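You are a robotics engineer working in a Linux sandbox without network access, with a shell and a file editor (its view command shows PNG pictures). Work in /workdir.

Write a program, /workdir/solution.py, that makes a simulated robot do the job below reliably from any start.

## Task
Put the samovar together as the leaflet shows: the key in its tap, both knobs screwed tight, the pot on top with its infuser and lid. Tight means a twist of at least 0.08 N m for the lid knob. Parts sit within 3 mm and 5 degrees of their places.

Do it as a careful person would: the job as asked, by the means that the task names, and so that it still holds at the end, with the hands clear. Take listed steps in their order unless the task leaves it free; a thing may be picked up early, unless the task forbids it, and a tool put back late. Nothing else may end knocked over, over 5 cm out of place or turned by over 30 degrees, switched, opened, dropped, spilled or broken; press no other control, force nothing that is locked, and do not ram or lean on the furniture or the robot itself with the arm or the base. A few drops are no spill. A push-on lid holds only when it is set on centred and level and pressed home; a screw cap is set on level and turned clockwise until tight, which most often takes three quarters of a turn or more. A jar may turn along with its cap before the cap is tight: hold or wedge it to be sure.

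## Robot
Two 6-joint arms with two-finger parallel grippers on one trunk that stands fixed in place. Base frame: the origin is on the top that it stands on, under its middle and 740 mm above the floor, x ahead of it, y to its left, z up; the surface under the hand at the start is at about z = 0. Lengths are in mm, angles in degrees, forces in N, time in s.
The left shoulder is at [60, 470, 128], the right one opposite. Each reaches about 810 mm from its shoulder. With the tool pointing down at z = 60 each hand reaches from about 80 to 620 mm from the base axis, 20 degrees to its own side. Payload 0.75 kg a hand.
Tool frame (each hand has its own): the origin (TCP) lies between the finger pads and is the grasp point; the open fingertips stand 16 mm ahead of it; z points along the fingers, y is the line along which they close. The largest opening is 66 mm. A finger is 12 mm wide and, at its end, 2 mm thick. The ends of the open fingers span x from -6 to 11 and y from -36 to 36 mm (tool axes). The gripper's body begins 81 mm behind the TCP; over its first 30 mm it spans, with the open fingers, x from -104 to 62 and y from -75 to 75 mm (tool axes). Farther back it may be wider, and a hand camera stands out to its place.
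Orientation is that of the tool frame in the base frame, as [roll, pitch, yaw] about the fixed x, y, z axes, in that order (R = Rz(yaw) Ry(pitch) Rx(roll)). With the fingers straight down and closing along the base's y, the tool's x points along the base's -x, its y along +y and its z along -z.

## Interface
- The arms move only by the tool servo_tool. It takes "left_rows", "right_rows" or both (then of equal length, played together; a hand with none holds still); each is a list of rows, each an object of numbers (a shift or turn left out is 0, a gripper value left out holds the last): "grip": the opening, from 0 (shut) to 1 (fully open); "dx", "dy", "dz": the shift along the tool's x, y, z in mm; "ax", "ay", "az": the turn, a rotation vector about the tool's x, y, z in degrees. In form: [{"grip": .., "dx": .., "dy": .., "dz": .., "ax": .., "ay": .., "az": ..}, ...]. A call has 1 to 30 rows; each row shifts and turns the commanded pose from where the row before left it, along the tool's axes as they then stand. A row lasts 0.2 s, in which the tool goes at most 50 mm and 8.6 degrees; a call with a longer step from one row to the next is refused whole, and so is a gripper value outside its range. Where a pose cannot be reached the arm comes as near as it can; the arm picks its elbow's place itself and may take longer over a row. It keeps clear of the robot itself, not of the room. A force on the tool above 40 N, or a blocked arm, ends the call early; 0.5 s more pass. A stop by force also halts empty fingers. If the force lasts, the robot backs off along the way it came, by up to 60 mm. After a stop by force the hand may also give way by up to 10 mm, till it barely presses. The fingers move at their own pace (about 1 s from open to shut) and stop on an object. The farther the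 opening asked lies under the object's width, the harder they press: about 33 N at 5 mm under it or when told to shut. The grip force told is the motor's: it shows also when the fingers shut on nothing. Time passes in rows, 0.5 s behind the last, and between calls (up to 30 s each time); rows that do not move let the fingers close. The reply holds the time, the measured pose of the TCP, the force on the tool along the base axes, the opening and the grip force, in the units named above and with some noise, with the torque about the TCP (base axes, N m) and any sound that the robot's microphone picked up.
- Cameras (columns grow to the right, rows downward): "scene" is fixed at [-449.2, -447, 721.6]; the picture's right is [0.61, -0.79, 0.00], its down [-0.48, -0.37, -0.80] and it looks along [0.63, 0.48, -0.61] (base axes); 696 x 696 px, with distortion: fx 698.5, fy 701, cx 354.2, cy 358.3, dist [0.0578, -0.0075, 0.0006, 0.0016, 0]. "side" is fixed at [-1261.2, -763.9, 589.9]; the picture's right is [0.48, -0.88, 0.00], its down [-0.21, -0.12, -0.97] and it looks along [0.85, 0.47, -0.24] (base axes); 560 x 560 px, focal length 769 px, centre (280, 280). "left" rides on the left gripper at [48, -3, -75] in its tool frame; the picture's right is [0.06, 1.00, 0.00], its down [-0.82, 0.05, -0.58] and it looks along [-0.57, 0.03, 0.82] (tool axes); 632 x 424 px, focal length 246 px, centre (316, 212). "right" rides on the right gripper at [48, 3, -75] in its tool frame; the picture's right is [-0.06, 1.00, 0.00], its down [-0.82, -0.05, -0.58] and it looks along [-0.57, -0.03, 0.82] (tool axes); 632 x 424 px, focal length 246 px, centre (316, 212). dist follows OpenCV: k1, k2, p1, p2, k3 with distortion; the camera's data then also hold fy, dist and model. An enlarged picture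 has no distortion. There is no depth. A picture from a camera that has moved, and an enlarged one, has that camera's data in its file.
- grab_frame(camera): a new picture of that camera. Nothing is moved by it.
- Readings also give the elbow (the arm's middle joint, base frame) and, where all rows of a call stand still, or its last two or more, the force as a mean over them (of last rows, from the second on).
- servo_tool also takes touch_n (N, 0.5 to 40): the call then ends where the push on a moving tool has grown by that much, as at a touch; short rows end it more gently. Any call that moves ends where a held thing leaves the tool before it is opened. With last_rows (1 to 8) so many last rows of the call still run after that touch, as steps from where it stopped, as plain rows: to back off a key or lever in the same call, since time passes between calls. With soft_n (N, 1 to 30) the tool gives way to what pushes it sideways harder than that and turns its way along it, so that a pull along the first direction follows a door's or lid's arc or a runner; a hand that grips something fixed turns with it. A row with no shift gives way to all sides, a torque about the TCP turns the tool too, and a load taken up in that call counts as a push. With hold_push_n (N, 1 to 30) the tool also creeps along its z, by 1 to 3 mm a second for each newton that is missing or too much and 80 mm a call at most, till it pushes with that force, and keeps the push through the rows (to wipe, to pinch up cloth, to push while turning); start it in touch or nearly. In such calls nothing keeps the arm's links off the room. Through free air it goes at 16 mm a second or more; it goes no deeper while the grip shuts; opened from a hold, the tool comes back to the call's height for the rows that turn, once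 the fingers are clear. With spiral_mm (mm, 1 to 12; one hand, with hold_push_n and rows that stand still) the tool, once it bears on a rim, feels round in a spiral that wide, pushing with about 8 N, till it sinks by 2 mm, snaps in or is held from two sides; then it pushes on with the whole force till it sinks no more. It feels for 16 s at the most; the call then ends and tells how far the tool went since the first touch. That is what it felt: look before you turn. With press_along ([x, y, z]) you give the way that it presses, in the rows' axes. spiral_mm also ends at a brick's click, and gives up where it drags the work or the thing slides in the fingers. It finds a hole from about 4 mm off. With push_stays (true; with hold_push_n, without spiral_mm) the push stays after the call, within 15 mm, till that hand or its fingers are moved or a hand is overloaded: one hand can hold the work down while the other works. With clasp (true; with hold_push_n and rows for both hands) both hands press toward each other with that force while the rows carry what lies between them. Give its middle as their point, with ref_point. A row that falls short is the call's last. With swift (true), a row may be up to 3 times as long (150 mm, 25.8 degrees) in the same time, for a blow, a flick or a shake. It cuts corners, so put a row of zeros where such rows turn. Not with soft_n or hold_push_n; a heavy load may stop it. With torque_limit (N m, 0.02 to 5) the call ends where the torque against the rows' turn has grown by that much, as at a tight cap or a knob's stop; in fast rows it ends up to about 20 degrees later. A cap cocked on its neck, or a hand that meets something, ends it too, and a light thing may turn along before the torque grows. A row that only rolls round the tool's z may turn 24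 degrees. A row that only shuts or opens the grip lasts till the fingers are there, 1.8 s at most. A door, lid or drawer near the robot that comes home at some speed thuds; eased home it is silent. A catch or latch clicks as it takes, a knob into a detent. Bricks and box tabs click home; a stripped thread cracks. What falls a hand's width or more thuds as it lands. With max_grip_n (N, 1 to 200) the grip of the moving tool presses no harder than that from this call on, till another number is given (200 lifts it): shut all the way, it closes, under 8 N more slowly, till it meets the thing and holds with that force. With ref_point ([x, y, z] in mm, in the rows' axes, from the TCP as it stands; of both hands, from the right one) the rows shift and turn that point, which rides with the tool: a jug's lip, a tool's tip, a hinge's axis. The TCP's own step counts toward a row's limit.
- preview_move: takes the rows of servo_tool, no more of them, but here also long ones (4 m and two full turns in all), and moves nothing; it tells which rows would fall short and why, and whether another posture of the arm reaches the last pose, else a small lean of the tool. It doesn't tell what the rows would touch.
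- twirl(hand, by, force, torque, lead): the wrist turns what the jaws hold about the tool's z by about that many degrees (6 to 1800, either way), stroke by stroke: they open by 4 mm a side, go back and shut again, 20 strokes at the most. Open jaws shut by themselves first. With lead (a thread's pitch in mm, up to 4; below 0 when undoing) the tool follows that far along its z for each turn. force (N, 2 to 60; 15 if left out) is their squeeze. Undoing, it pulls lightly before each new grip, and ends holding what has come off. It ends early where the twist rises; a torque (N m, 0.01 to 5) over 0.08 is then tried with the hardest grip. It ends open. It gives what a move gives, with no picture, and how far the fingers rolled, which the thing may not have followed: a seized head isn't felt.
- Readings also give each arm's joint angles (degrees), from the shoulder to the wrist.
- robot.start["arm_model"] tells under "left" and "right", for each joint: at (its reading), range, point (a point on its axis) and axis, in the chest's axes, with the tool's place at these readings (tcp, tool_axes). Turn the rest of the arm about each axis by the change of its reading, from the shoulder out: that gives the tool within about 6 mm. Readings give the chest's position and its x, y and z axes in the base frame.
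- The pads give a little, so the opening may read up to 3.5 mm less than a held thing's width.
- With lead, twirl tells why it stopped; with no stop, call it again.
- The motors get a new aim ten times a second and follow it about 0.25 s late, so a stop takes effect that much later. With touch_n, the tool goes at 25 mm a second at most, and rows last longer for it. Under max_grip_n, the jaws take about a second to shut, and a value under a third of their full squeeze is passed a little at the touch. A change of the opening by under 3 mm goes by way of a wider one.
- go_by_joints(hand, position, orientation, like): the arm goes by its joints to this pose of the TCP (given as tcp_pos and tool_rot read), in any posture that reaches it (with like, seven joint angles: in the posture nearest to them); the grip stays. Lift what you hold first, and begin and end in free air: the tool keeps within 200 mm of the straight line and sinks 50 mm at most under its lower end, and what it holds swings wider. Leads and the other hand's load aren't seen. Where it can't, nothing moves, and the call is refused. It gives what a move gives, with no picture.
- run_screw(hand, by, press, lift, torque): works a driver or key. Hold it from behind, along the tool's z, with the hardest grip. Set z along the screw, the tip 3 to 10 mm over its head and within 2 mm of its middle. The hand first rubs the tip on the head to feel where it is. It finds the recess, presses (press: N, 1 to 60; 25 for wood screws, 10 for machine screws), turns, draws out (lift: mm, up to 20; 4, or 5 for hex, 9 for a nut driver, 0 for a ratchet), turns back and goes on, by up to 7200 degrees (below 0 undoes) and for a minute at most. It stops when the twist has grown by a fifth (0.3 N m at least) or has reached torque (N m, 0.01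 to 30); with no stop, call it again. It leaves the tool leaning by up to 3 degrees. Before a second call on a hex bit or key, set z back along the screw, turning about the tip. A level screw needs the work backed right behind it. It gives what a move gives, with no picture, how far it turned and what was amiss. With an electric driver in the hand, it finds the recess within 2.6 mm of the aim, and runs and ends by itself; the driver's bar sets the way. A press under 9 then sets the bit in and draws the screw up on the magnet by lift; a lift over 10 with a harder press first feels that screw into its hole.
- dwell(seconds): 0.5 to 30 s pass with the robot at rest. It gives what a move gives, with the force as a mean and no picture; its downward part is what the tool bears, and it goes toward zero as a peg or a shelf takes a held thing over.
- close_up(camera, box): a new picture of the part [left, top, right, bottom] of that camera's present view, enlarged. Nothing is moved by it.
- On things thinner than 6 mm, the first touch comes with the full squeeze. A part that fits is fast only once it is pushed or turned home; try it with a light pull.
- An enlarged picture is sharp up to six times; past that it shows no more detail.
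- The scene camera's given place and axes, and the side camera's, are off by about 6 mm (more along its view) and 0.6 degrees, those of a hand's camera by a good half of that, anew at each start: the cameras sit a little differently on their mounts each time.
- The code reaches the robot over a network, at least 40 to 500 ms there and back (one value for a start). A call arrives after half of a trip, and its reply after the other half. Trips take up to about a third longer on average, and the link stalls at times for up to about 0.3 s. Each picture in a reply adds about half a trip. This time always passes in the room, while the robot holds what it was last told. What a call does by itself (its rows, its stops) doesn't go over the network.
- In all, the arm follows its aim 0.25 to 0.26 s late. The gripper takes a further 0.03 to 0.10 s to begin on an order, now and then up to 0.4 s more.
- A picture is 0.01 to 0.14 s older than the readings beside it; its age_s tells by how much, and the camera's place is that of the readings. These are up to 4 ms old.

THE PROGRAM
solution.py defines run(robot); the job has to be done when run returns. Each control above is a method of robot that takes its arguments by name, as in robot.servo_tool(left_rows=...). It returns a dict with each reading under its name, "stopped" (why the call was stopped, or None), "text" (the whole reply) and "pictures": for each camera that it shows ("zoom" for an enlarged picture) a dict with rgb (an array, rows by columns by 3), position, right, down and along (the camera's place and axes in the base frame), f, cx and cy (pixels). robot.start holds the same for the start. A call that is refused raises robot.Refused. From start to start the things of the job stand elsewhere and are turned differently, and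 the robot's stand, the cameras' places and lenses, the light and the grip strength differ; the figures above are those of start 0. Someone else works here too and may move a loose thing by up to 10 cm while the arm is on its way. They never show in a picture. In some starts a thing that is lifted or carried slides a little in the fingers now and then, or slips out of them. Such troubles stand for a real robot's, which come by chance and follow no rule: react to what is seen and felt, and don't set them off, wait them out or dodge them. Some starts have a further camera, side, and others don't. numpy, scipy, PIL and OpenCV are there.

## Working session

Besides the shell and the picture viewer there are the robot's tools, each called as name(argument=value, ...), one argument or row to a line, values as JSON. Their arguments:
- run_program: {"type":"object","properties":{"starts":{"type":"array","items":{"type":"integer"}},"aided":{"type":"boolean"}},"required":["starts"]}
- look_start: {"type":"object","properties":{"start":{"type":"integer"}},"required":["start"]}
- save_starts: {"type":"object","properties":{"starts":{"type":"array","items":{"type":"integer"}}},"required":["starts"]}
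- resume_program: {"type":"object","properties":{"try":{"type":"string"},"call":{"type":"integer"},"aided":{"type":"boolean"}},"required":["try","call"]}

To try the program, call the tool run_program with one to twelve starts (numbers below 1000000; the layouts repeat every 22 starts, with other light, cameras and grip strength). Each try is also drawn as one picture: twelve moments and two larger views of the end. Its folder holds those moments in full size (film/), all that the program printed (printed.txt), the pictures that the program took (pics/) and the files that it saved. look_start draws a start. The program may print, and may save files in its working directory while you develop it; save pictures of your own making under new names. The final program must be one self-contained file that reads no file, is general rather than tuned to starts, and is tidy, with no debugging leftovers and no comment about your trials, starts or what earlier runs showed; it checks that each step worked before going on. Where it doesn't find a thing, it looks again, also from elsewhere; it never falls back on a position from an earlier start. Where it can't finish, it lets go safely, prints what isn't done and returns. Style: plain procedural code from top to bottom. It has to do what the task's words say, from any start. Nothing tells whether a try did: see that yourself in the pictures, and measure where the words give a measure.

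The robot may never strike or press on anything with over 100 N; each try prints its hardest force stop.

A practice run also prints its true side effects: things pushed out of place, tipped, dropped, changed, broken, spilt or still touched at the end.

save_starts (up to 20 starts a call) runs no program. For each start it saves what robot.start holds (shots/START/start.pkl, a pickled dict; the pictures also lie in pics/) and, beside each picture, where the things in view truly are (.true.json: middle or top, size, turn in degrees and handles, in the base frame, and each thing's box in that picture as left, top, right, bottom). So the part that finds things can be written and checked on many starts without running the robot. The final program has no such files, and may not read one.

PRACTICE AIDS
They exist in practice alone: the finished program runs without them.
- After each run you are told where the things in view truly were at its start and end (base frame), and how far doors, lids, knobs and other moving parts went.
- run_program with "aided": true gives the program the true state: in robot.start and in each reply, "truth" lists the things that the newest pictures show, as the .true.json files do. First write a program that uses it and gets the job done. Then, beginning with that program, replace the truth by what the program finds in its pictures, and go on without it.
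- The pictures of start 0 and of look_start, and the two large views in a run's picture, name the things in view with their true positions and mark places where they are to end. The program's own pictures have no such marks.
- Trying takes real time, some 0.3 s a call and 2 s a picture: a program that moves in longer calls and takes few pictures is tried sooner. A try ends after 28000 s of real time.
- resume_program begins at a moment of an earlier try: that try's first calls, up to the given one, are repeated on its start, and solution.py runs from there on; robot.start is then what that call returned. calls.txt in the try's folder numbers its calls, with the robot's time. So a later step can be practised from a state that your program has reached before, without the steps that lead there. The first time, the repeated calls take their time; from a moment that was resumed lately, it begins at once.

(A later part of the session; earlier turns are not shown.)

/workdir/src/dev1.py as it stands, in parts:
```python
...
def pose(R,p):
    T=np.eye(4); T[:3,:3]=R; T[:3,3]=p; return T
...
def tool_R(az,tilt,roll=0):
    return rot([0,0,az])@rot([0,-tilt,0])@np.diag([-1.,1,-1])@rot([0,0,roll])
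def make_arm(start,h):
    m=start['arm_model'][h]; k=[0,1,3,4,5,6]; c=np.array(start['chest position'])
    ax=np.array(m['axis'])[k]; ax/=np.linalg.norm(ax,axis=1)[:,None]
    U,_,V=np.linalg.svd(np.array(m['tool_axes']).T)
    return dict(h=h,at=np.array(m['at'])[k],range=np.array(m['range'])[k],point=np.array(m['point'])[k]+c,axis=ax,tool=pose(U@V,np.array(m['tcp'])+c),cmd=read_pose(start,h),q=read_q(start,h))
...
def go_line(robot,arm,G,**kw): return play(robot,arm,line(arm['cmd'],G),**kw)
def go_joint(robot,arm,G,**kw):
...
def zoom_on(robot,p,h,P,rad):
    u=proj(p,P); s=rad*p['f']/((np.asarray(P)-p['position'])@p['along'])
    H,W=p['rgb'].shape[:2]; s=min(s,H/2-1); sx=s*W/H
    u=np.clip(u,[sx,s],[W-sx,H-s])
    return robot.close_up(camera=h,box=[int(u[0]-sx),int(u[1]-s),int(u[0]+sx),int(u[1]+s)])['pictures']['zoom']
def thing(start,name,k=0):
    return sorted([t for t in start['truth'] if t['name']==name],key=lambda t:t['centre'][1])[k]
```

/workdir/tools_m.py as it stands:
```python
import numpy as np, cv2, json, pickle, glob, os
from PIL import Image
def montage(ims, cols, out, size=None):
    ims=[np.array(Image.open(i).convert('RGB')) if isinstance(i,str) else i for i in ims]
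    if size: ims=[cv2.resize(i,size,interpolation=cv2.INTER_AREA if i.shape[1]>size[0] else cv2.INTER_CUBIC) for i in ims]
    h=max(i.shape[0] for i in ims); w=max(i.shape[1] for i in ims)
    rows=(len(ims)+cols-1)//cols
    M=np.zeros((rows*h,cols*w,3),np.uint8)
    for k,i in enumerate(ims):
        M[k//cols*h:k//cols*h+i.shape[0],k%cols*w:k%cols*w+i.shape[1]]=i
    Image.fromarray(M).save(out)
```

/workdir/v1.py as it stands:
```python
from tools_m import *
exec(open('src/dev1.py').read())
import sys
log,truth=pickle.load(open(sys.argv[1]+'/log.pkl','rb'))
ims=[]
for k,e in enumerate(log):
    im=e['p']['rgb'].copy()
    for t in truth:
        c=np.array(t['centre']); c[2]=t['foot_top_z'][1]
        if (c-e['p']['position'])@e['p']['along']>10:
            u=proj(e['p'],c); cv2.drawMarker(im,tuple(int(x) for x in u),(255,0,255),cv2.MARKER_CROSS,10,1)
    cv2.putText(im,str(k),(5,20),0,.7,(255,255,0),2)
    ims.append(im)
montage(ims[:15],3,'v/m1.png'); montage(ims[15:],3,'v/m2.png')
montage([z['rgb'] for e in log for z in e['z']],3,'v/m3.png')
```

View /workdir/v/m1.png

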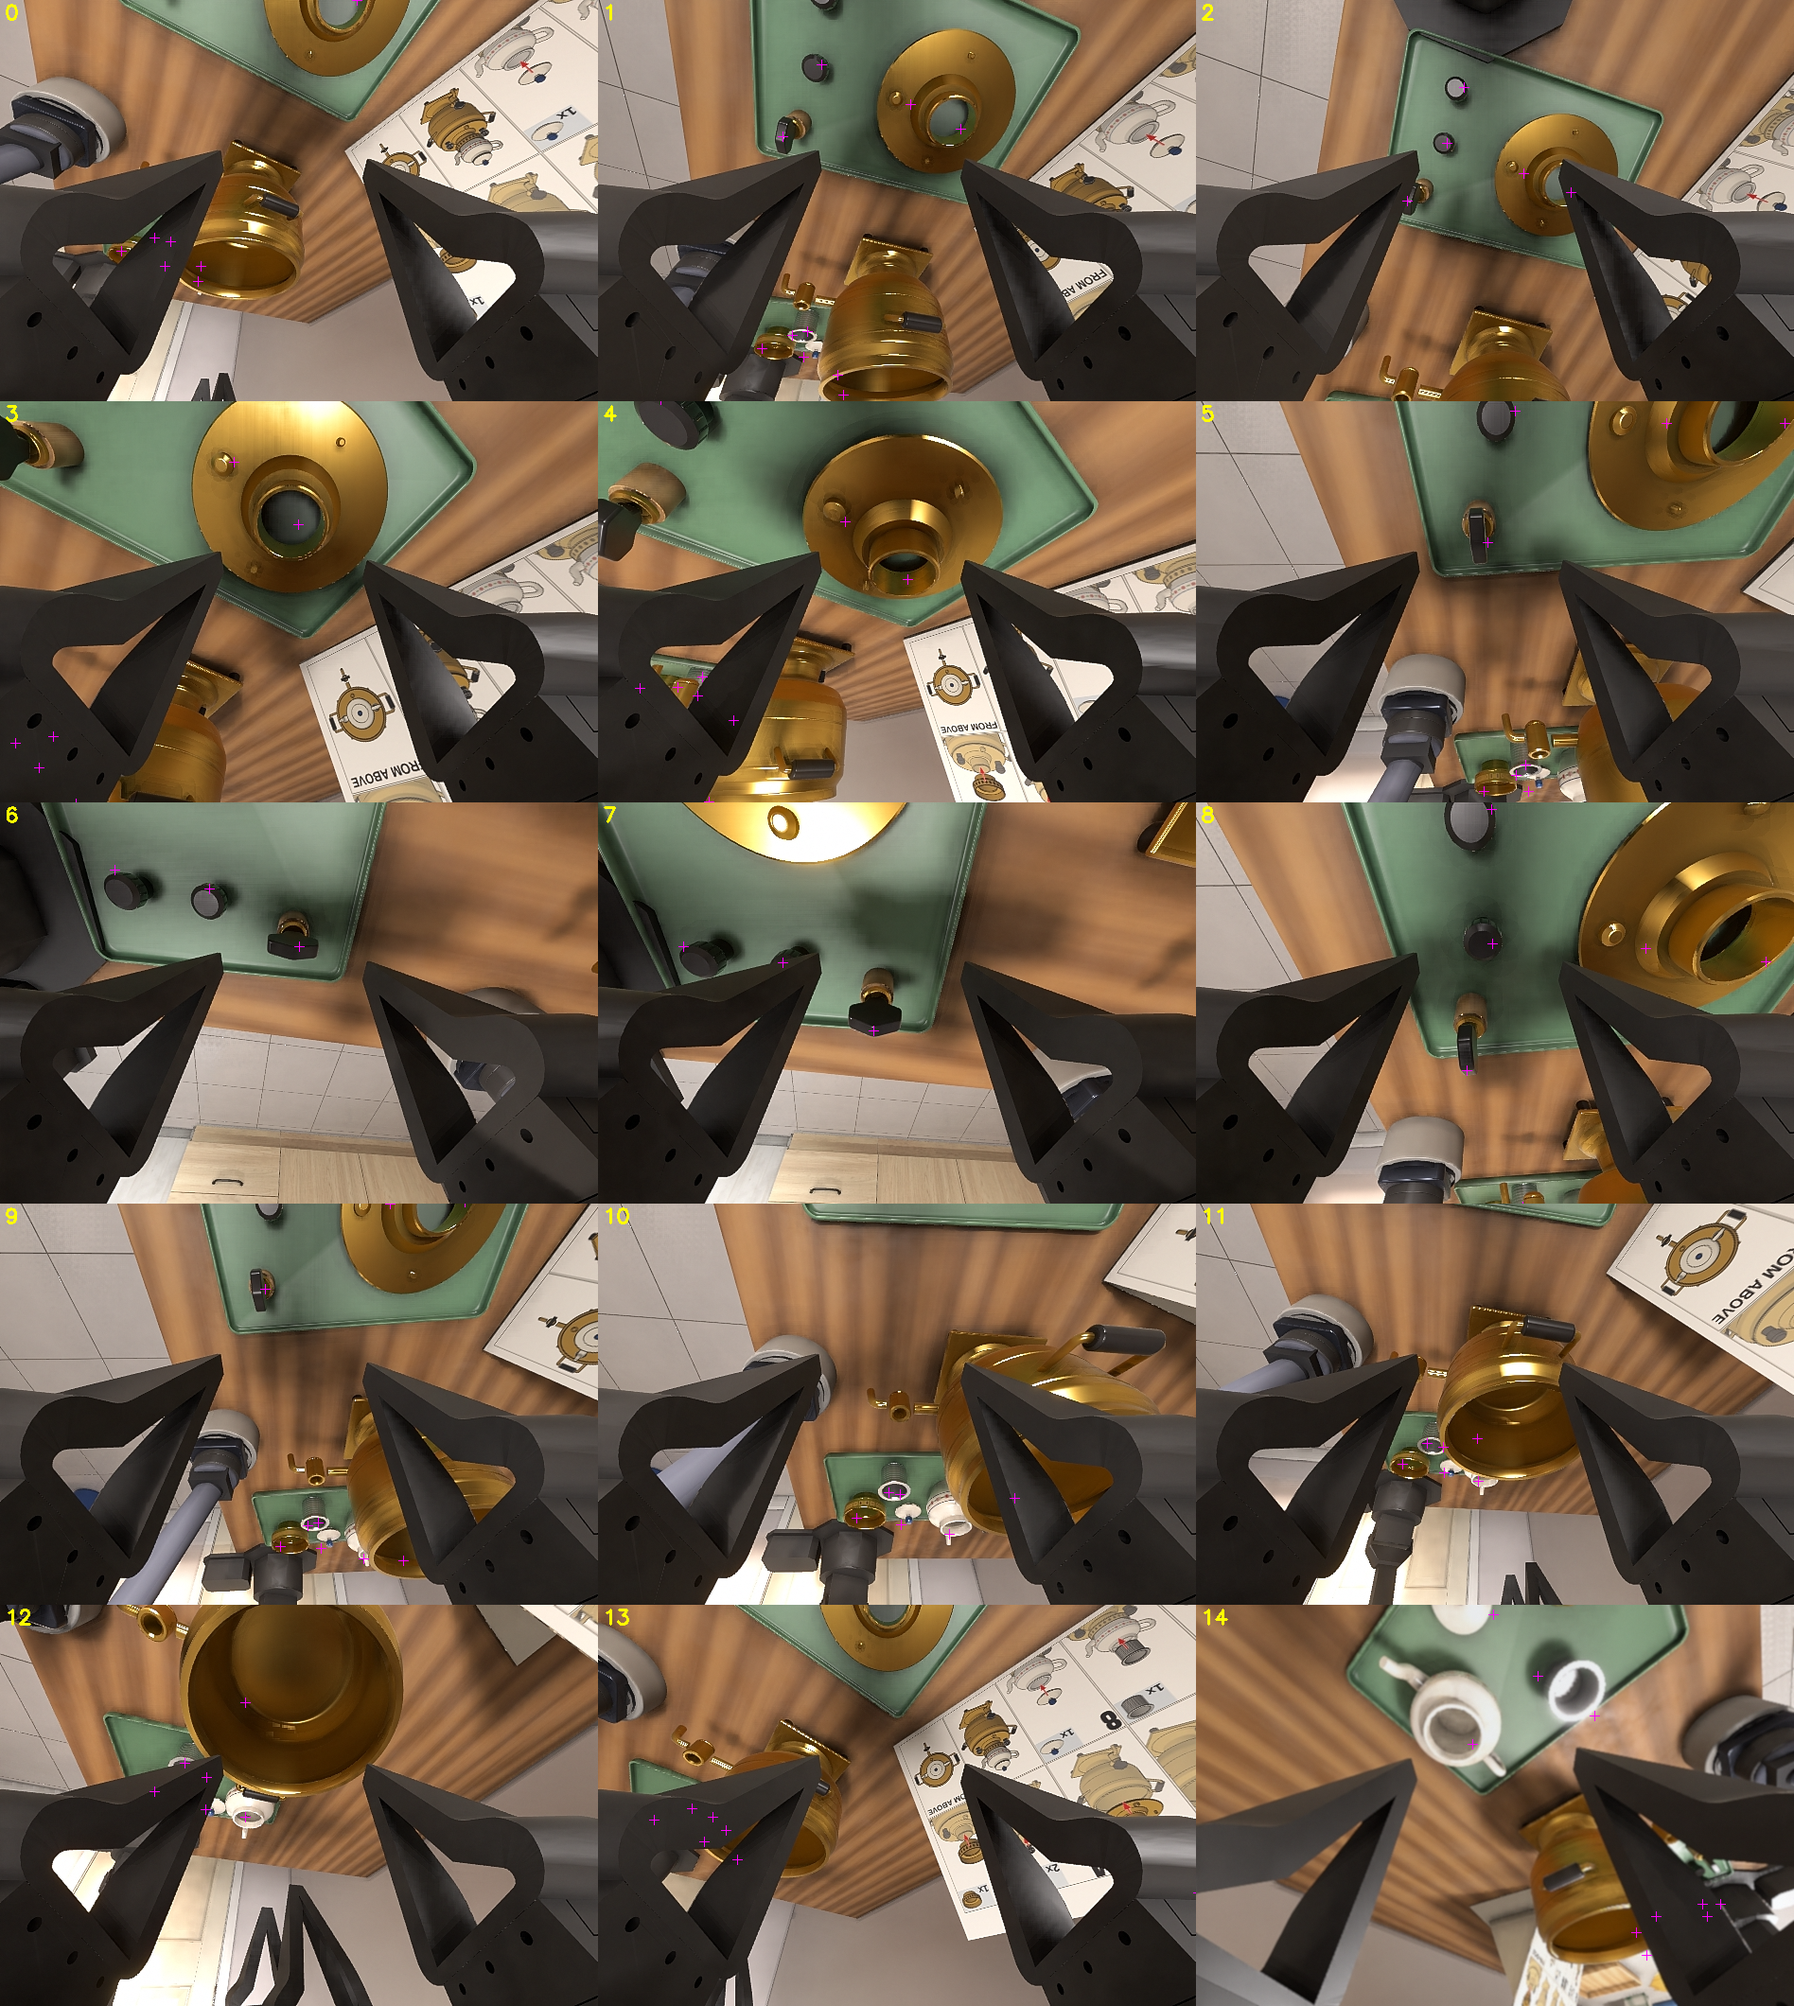

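View /workdir/v/m3.png

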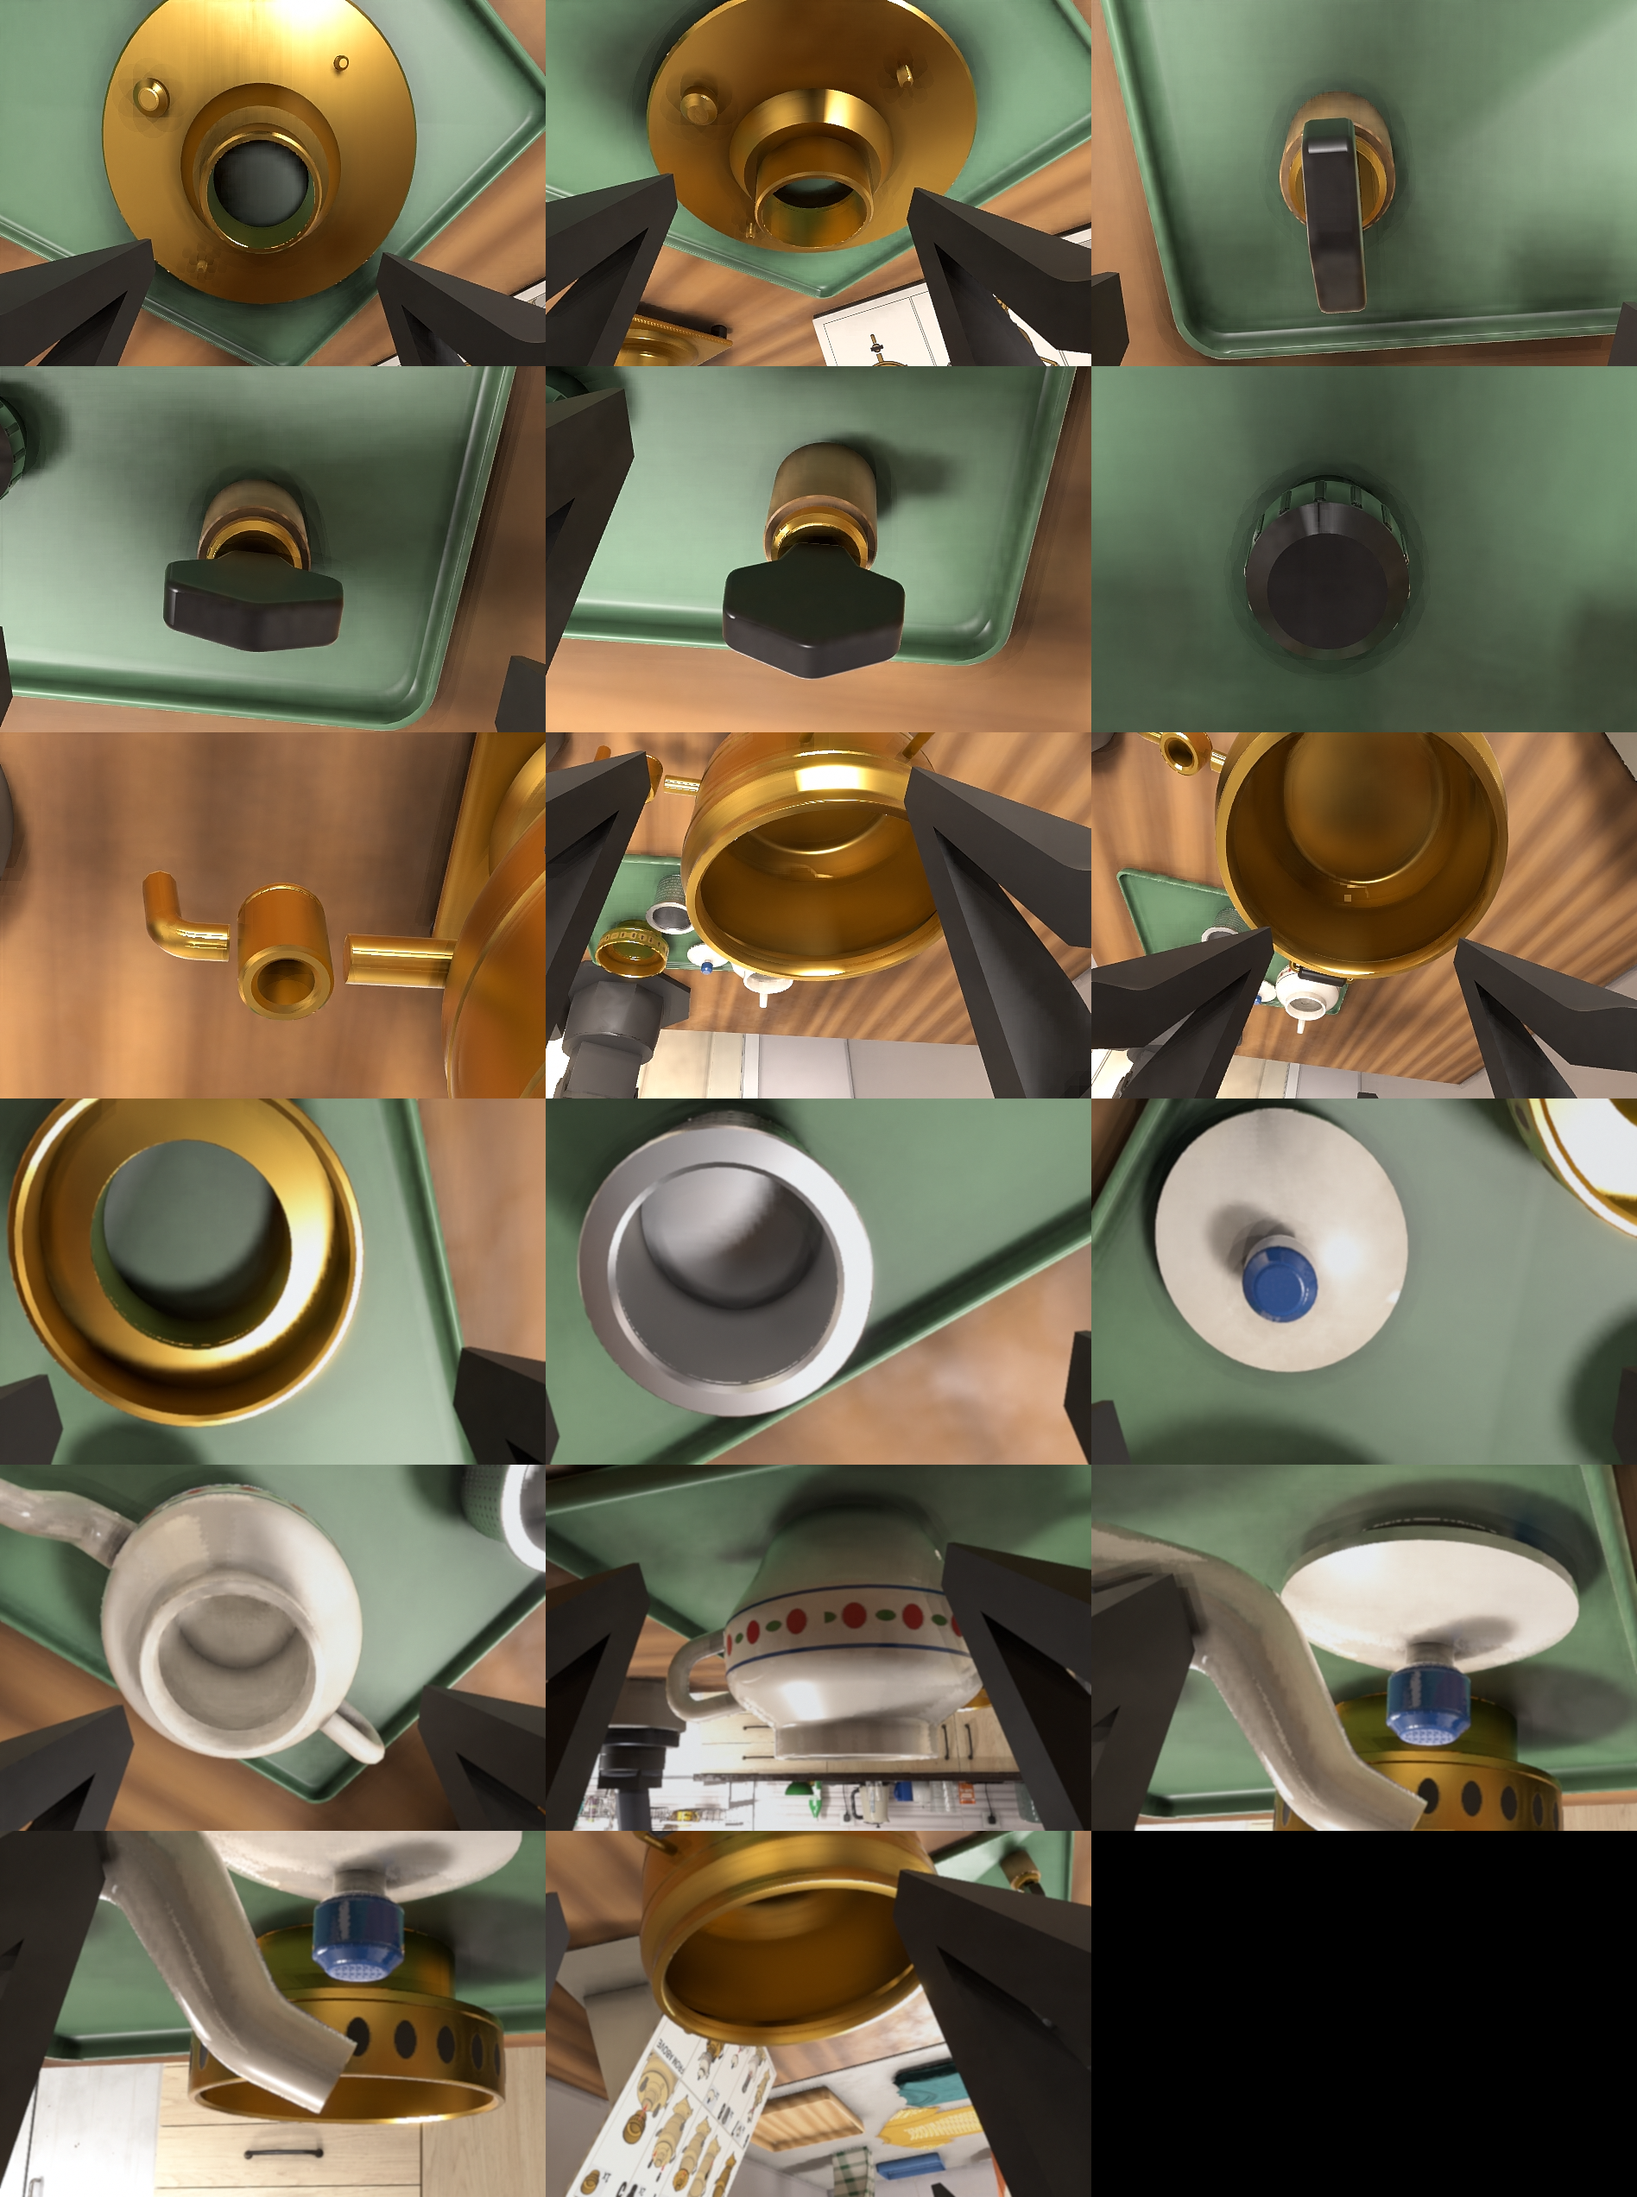

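```bash
cd /workdir; python3 - <<'E'
from tools_m import *
for i in range(40):
    s=pickle.load(open(f'shots/{i}/start.pkl','rb')); o=[]
    for c in ('left','right','scene','side'):
        g=cv2.cvtColor(s['pictures'][c]['rgb'],cv2.COLOR_RGB2GRAY).astype(np.float32)
        a=np.hypot(cv2.Sobel(g,-1,1,0),cv2.Sobel(g,-1,0,1)); g2=cv2.GaussianBlur(g,(0,0),1.5); b=np.hypot(cv2.Sobel(g2,-1,1,0),cv2.Sobel(g2,-1,0,1))
        n=np.median(np.abs(g-cv2.medianBlur(g,3))+0*g) , np.percentile(np.abs(g-cv2.GaussianBlur(g,(0,0),1)),50)
        o.append('%s sh%.2f n%.1f m%3d'%(c[:2],np.percentile(a,99.7)/np.percentile(b,99.7),n[1],np.median(g)))
    print(i,' | '.join(o),s['pictures']['side']['position'].astype(int),int(s['pictures']['side']['f']))
E
```

```text
0 le sh2.30 n0.7 m 97 | ri sh1.58 n0.6 m 94 | sc sh2.17 n0.8 m107 | si sh2.05 n1.1 m127 [-1261  -763   589] 769
1 le sh2.08 n0.7 m 93 | ri sh1.96 n0.6 m101 | sc sh2.12 n0.6 m 92 | si sh2.14 n0.9 m 96 [-508 -543  477] 563
2 le sh1.89 n0.7 m 90 | ri sh1.90 n0.6 m102 | sc sh2.27 n0.7 m103 | si sh2.01 n0.9 m 96 [-594 -869  695] 769
3 le sh1.94 n0.6 m104 | ri sh2.48 n0.6 m 84 | sc sh1.85 n0.7 m 85 | si sh2.23 n1.0 m129 [-519 -566  373] 544
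4 le sh2.05 n0.7 m126 | ri sh1.61 n0.5 m112 | sc sh1.81 n0.7 m105 | si sh2.07 n0.8 m144 [-533  480  553] 473
5 le sh2.15 n0.6 m 64 | ri sh2.28 n0.6 m 85 | sc sh2.21 n0.6 m109 | si sh2.59 n1.0 m 88 [-396 -687  465] 659
6 le sh1.95 n0.6 m 97 | ri sh1.88 n0.5 m141 | sc sh2.35 n0.7 m119 | si sh2.38 n0.9 m120 [ 282 -959  485] 717
7 le sh1.89 n0.7 m102 | ri sh1.80 n0.6 m103 | sc sh2.16 n0.7 m109 | si sh2.90 n0.8 m 89 [-995 1052  864] 769
8 le sh2.10 n0.6 m 64 | ri sh2.14 n0.6 m 82 | sc sh2.15 n0.7 m112 | si sh2.80 n0.9 m110 [-630  396  424] 430
9 le sh2.40 n0.7 m 70 | ri sh1.85 n0.6 m 78 | sc sh2.16 n0.6 m110 | si sh2.09 n0.8 m 72 [-449 -577  603] 580
10 le sh1.88 n0.6 m 70 | ri sh2.26 n0.7 m 93 | sc sh2.34 n0.8 m109 | si sh2.43 n0.8 m108 [-456  620  502] 464
11 le sh1.90 n0.6 m 80 | ri sh1.76 n0.6 m 67 | sc sh2.28 n0.7 m 81 | si sh2.23 n0.8 m 63 [-437 -648  439] 643
12 le sh2.00 n0.6 m 76 | ri sh1.95 n0.5 m101 | sc sh2.19 n0.7 m130 | si sh2.47 n0.7 m108 [-546 1048  693] 674
13 le sh1.60 n0.6 m 80 | ri sh1.81 n0.5 m102 | sc sh1.96 n0.6 m 88 | si sh2.64 n0.8 m109 [-639  923  747] 676
14 le sh1.93 n0.6 m 89 | ri sh2.27 n0.6 m 91 | sc sh2.35 n0.7 m108 | si sh2.51 n0.8 m113 [-670  917  541] 639
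15 le sh1.88 n0.6 m 96 | ri sh2.03 n0.6 m128 | sc sh2.13 n0.6 m122 | si sh2.08 n1.0 m 96 [-369 -666  530] 629
16 le sh1.81 n0.7 m 93 | ri sh2.07 n0.6 m 86 | sc sh2.06 n0.6 m110 | si sh2.66 n0.8 m106 [-764  775  532] 644
17 le sh1.57 n0.6 m 76 | ri sh2.26 n0.6 m 99 | sc sh2.16 n0.7 m 89 | si sh2.54 n0.8 m114 [-372  728  601] 475
18 le sh1.64 n0.6 m 86 | ri sh1.73 n0.6 m 80 | sc sh2.25 n0.7 m117 | si sh2.16 n0.7 m103 [-313  724  498] 497
19 le sh1.96 n0.6 m 92 | ri sh1.92 n0.6 m127 | sc sh2.15 n0.7 m130 | si sh2.14 n0.8 m119 [-583  613  459] 445
20 le sh1.71 n0.6 m 69 | ri sh1.96 n0.6 m 85 | sc sh2.22 n0.7 m 95 | si sh2.43 n1.0 m 80 [-475 -576  542] 587
21 le sh2.16 n0.6 m 82 | ri sh1.96 n0.6 m 90 | sc sh2.01 n0.7 m 80 | si sh2.71 n0.9 m 86 [ 333 -837  541] 621
22 le sh2.16 n0.6 m 94 | ri sh2.27 n0.7 m126 | sc sh2.43 n0.7 m129 | si sh2.50 n1.3 m141 [-484 -526  562] 571
23 le sh2.37 n0.6 m 75 | ri sh1.91 n0.6 m107 | sc sh2.17 n0.7 m 94 | si sh2.54 n1.0 m100 [ 310 -851  496] 680
24 le sh2.37 n0.7 m 85 | ri sh1.70 n0.6 m 77 | sc sh1.92 n0.7 m 77 | si sh2.27 n0.7 m101 [-719  829  728] 649
25 le sh1.82 n0.7 m111 | ri sh1.97 n0.6 m102 | sc sh2.36 n0.8 m123 | si sh2.29 n1.0 m105 [-380 -615  580] 619
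26 le sh2.15 n0.6 m 79 | ri sh1.64 n0.6 m128 | sc sh2.11 n0.6 m 97 | si sh2.53 n0.8 m 92 [ 443 -903  490] 769
27 le sh1.75 n0.6 m 79 | ri sh2.26 n0.6 m 82 | sc sh2.17 n0.7 m 74 | si sh2.91 n0.7 m 76 [-333 1187  722] 719
28 le sh1.62 n0.6 m 73 | ri sh1.65 n0.5 m112 | sc sh2.40 n0.6 m108 | si sh2.60 n0.8 m102 [-814  908  493] 627
29 le sh2.20 n0.7 m 77 | ri sh1.94 n0.6 m 87 | sc sh2.11 n0.6 m110 | si sh2.33 n1.0 m 99 [  514 -1167   461] 769
30 le sh1.67 n0.6 m 85 | ri sh2.04 n0.6 m102 | sc sh2.33 n0.7 m101 | si sh2.12 n0.8 m106 [-862  648  569] 601
31 le sh2.09 n0.6 m 80 | ri sh2.13 n0.6 m102 | sc sh1.98 n0.6 m 95 | si sh2.21 n0.7 m 98 [-409  797  456] 475
32 le sh2.25 n0.7 m117 | ri sh1.69 n0.6 m114 | sc sh2.30 n0.7 m117 | si sh2.19 n1.0 m126 [  482 -1130   630] 769
33 le sh2.02 n0.7 m 90 | ri sh1.71 n0.6 m 78 | sc sh2.38 n0.7 m143 | si sh2.33 n1.0 m 99 [-451 -607  513] 583
34 le sh1.72 n0.6 m 83 | ri sh1.78 n0.5 m 98 | sc sh2.00 n0.6 m 82 | si sh2.28 n0.9 m 89 [-386 -785  491] 485
35 le sh1.92 n0.6 m104 | ri sh1.55 n0.6 m111 | sc sh1.88 n0.6 m 87 | si sh2.65 n1.0 m100 [ 273 -955  471] 746
36 le sh2.05 n0.6 m 80 | ri sh1.82 n0.6 m100 | sc sh1.90 n0.8 m 91 | si sh2.56 n0.8 m100 [-971 1152  672] 769
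37 le sh2.42 n0.7 m 88 | ri sh2.11 n0.6 m 96 | sc sh1.95 n0.8 m 89 | si sh2.14 n0.9 m 87 [-1013 -1012   807] 769
38 le sh1.80 n0.6 m 87 | ri sh1.61 n0.6 m 93 | sc sh2.33 n0.6 m110 | si sh2.23 n0.8 m127 [-757  775  553] 645
39 le sh1.97 n0.6 m 81 | ri sh1.79 n0.5 m 90 | sc sh2.11 n0.6 m101 | si sh2.81 n0.8 m 99 [-449  703  517] 465
```

```bash
cd /workdir; cat src/dev1.py > solution.py; cat >> solution.py <<'E'
def run(robot):
    s=robot.start; A={h:make_arm(s,h) for h in ('left','right')}
    log=[]
    def view(h,G,zs=(),tag='',via=False):
        if via:
            U=G.copy(); U[2,3]=170; go_joint(robot,A[h],U); r=go_line(robot,A[h],G)
        else: r=go_joint(robot,A[h],G)
        if r is None: return
        p=robot.grab_frame(camera=h)['pictures'][h]
        z=[zoom_on(robot,p,h,P,rad) for P,rad in zs]
        log.append(dict(h=h,r={k:v for k,v in r.items() if k not in('truth','pictures')},p=p,z=z,tag=tag,cmd=A[h]['cmd']))
        if via: go_line(robot,A[h],U)
    C=lambda n,k=0:np.array(thing(s,n,k)['centre'])
    key,lid,k0,k1=C('tap key'),C('samovar lid'),C('lid knob'),C('lid knob',1)
    sv=C('brass samovar')+[33,0,0]
    pot,cr,inf,pl=C('flowered samovar pot'),C('samovar crown'),C('tea infuser'),C('china pot lid')
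    view('right',pose(tool_R(90,55),[250,-110,270]))
    for roll in (0,90):
        go_joint(robot,A['left'],pose(tool_R(-90,0,roll),[250,90,265]))
        view('right',pose(tool_R(90,55),[250,-110,280]),[([250,90,320],110),([250,90,280],50)],'fing')
    go_joint(robot,A['left'],pose(tool_R(-70,0),[200,250,260]))
    view('right',pose(tool_R(120,30),[300,-250,260]))
    view('right',pose(tool_R(176,45),[365,-244,45]),[(pot,62)],via=True)
    view('right',pose(tool_R(115,42),[215,-390,32]),[(pl,30)],via=True)
    view('right',pose(tool_R(80,0),[150,-270,200]))
    view('right',pose(tool_R(-10,42),[0,-270,34]),[(cr,40)],via=True)
    view('right',pose(tool_R(-5,42),[65,-185,34]),[(inf,35)],via=True)
    view('right',pose(tool_R(80,0),[150,-270,200]))
    view('left',pose(tool_R(-70,0),[130,280,200]))
    view('left',pose(tool_R(4,42),[15,208,45]),[(key,40)],via=True)
    view('left',pose(tool_R(4,42),[40,272,32]),[(k0,22)],via=True)
    view('left',pose(tool_R(8,42),[10,250,45]),[(lid,55)],via=True)
    view('left',pose(tool_R(-70,10),[130,200,200]))
    view('left',pose(tool_R(-90,45),[120,120,70]),[(sv+[-115,0,-20],40)],via=True)
    view('left',pose(tool_R(-90,45),[215,190,190]),[(sv+[0,0,30],130),(sv+[0,0,85],70)])
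    pickle.dump((log,s['truth']),open('log.pkl','wb'))
E
```

```text
(no output)
```

run_program(
  starts=[22],
  aided=true,
)

```text
start 22: the program ran to its end; ended at 77 s after 67 calls; force stops 0; side effects: none; picture: runs/007_start22/film.png
truly, at the start (base frame, mm): brass samovar middle [208.0, 15.0, 92.0], turned -90.0 degrees; tap key middle [74.0, 215.0, 38.0], turned -86.0 degrees; samovar lid middle [220.0, 279.0, 26.0], turned -86.0 degrees; samovar crown middle [93.0, -288.0, 24.0], turned -86.0 degrees; flowered samovar pot middle [253.0, -243.0, 44.0], turned -86.0 degrees; tea infuser middle [142.0, -191.0, 26.0], turned -86.0 degrees; china pot lid middle [183.0, -315.0, 21.0], turned -86.0 degrees; lid knob middle [81.0, 330.0, 18.0], turned -86.0 degrees; lid knob middle [85.0, 275.0, 18.0], turned -86.0 degrees; samovar leaflet middle [488.0, 320.0, 133.0], turned -104.0 degrees; green tray middle [171.0, -247.0, 7.0], turned -86.0 degrees; green tray middle [170.0, 276.0, 15.0], turned -86.0 degrees
truly, at the end (base frame, mm): brass samovar middle [208.0, 15.0, 92.0], turned -90.0 degrees; tap key middle [74.0, 215.0, 38.0], turned -86.0 degrees; samovar lid middle [220.0, 279.0, 26.0], turned -86.0 degrees; samovar crown middle [93.0, -288.0, 24.0], turned -86.0 degrees; flowered samovar pot middle [253.0, -243.0, 44.0], turned -86.0 degrees; tea infuser middle [142.0, -191.0, 26.0], turned -86.0 degrees; china pot lid middle [183.0, -315.0, 21.0], turned -86.0 degrees; lid knob middle [81.0, 330.0, 18.0], turned -86.0 degrees; lid knob middle [85.0, 275.0, 18.0], turned -86.0 degrees; green tray middle [171.0, -247.0, 7.0], turned -86.0 degrees; green tray middle [170.0, 276.0, 15.0], turned -86.0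 degrees; samovar leaflet middle [488.0, 320.0, 133.0], turned -104.0 degrees
```

```bash
cd /workdir; d=$(ls -d runs/*|tail -1); python3 v1.py $d 2>/dev/null;  python3 -c "
from tools_m import *
log,truth=pickle.load(open('$d/log.pkl','rb'))
print([(k,len(e['z'])) for k,e in enumerate(log)])
montage([z['rgb'][::-1,::-1] for e in log for z in e['z']],3,'v/m3.png')"
```

```text
[(0, 0), (1, 2), (2, 2), (3, 0), (4, 1), (5, 1), (6, 0), (7, 1), (8, 1), (9, 0), (10, 0), (11, 1), (12, 1), (13, 1), (14, 0), (15, 1), (16, 2)]
```

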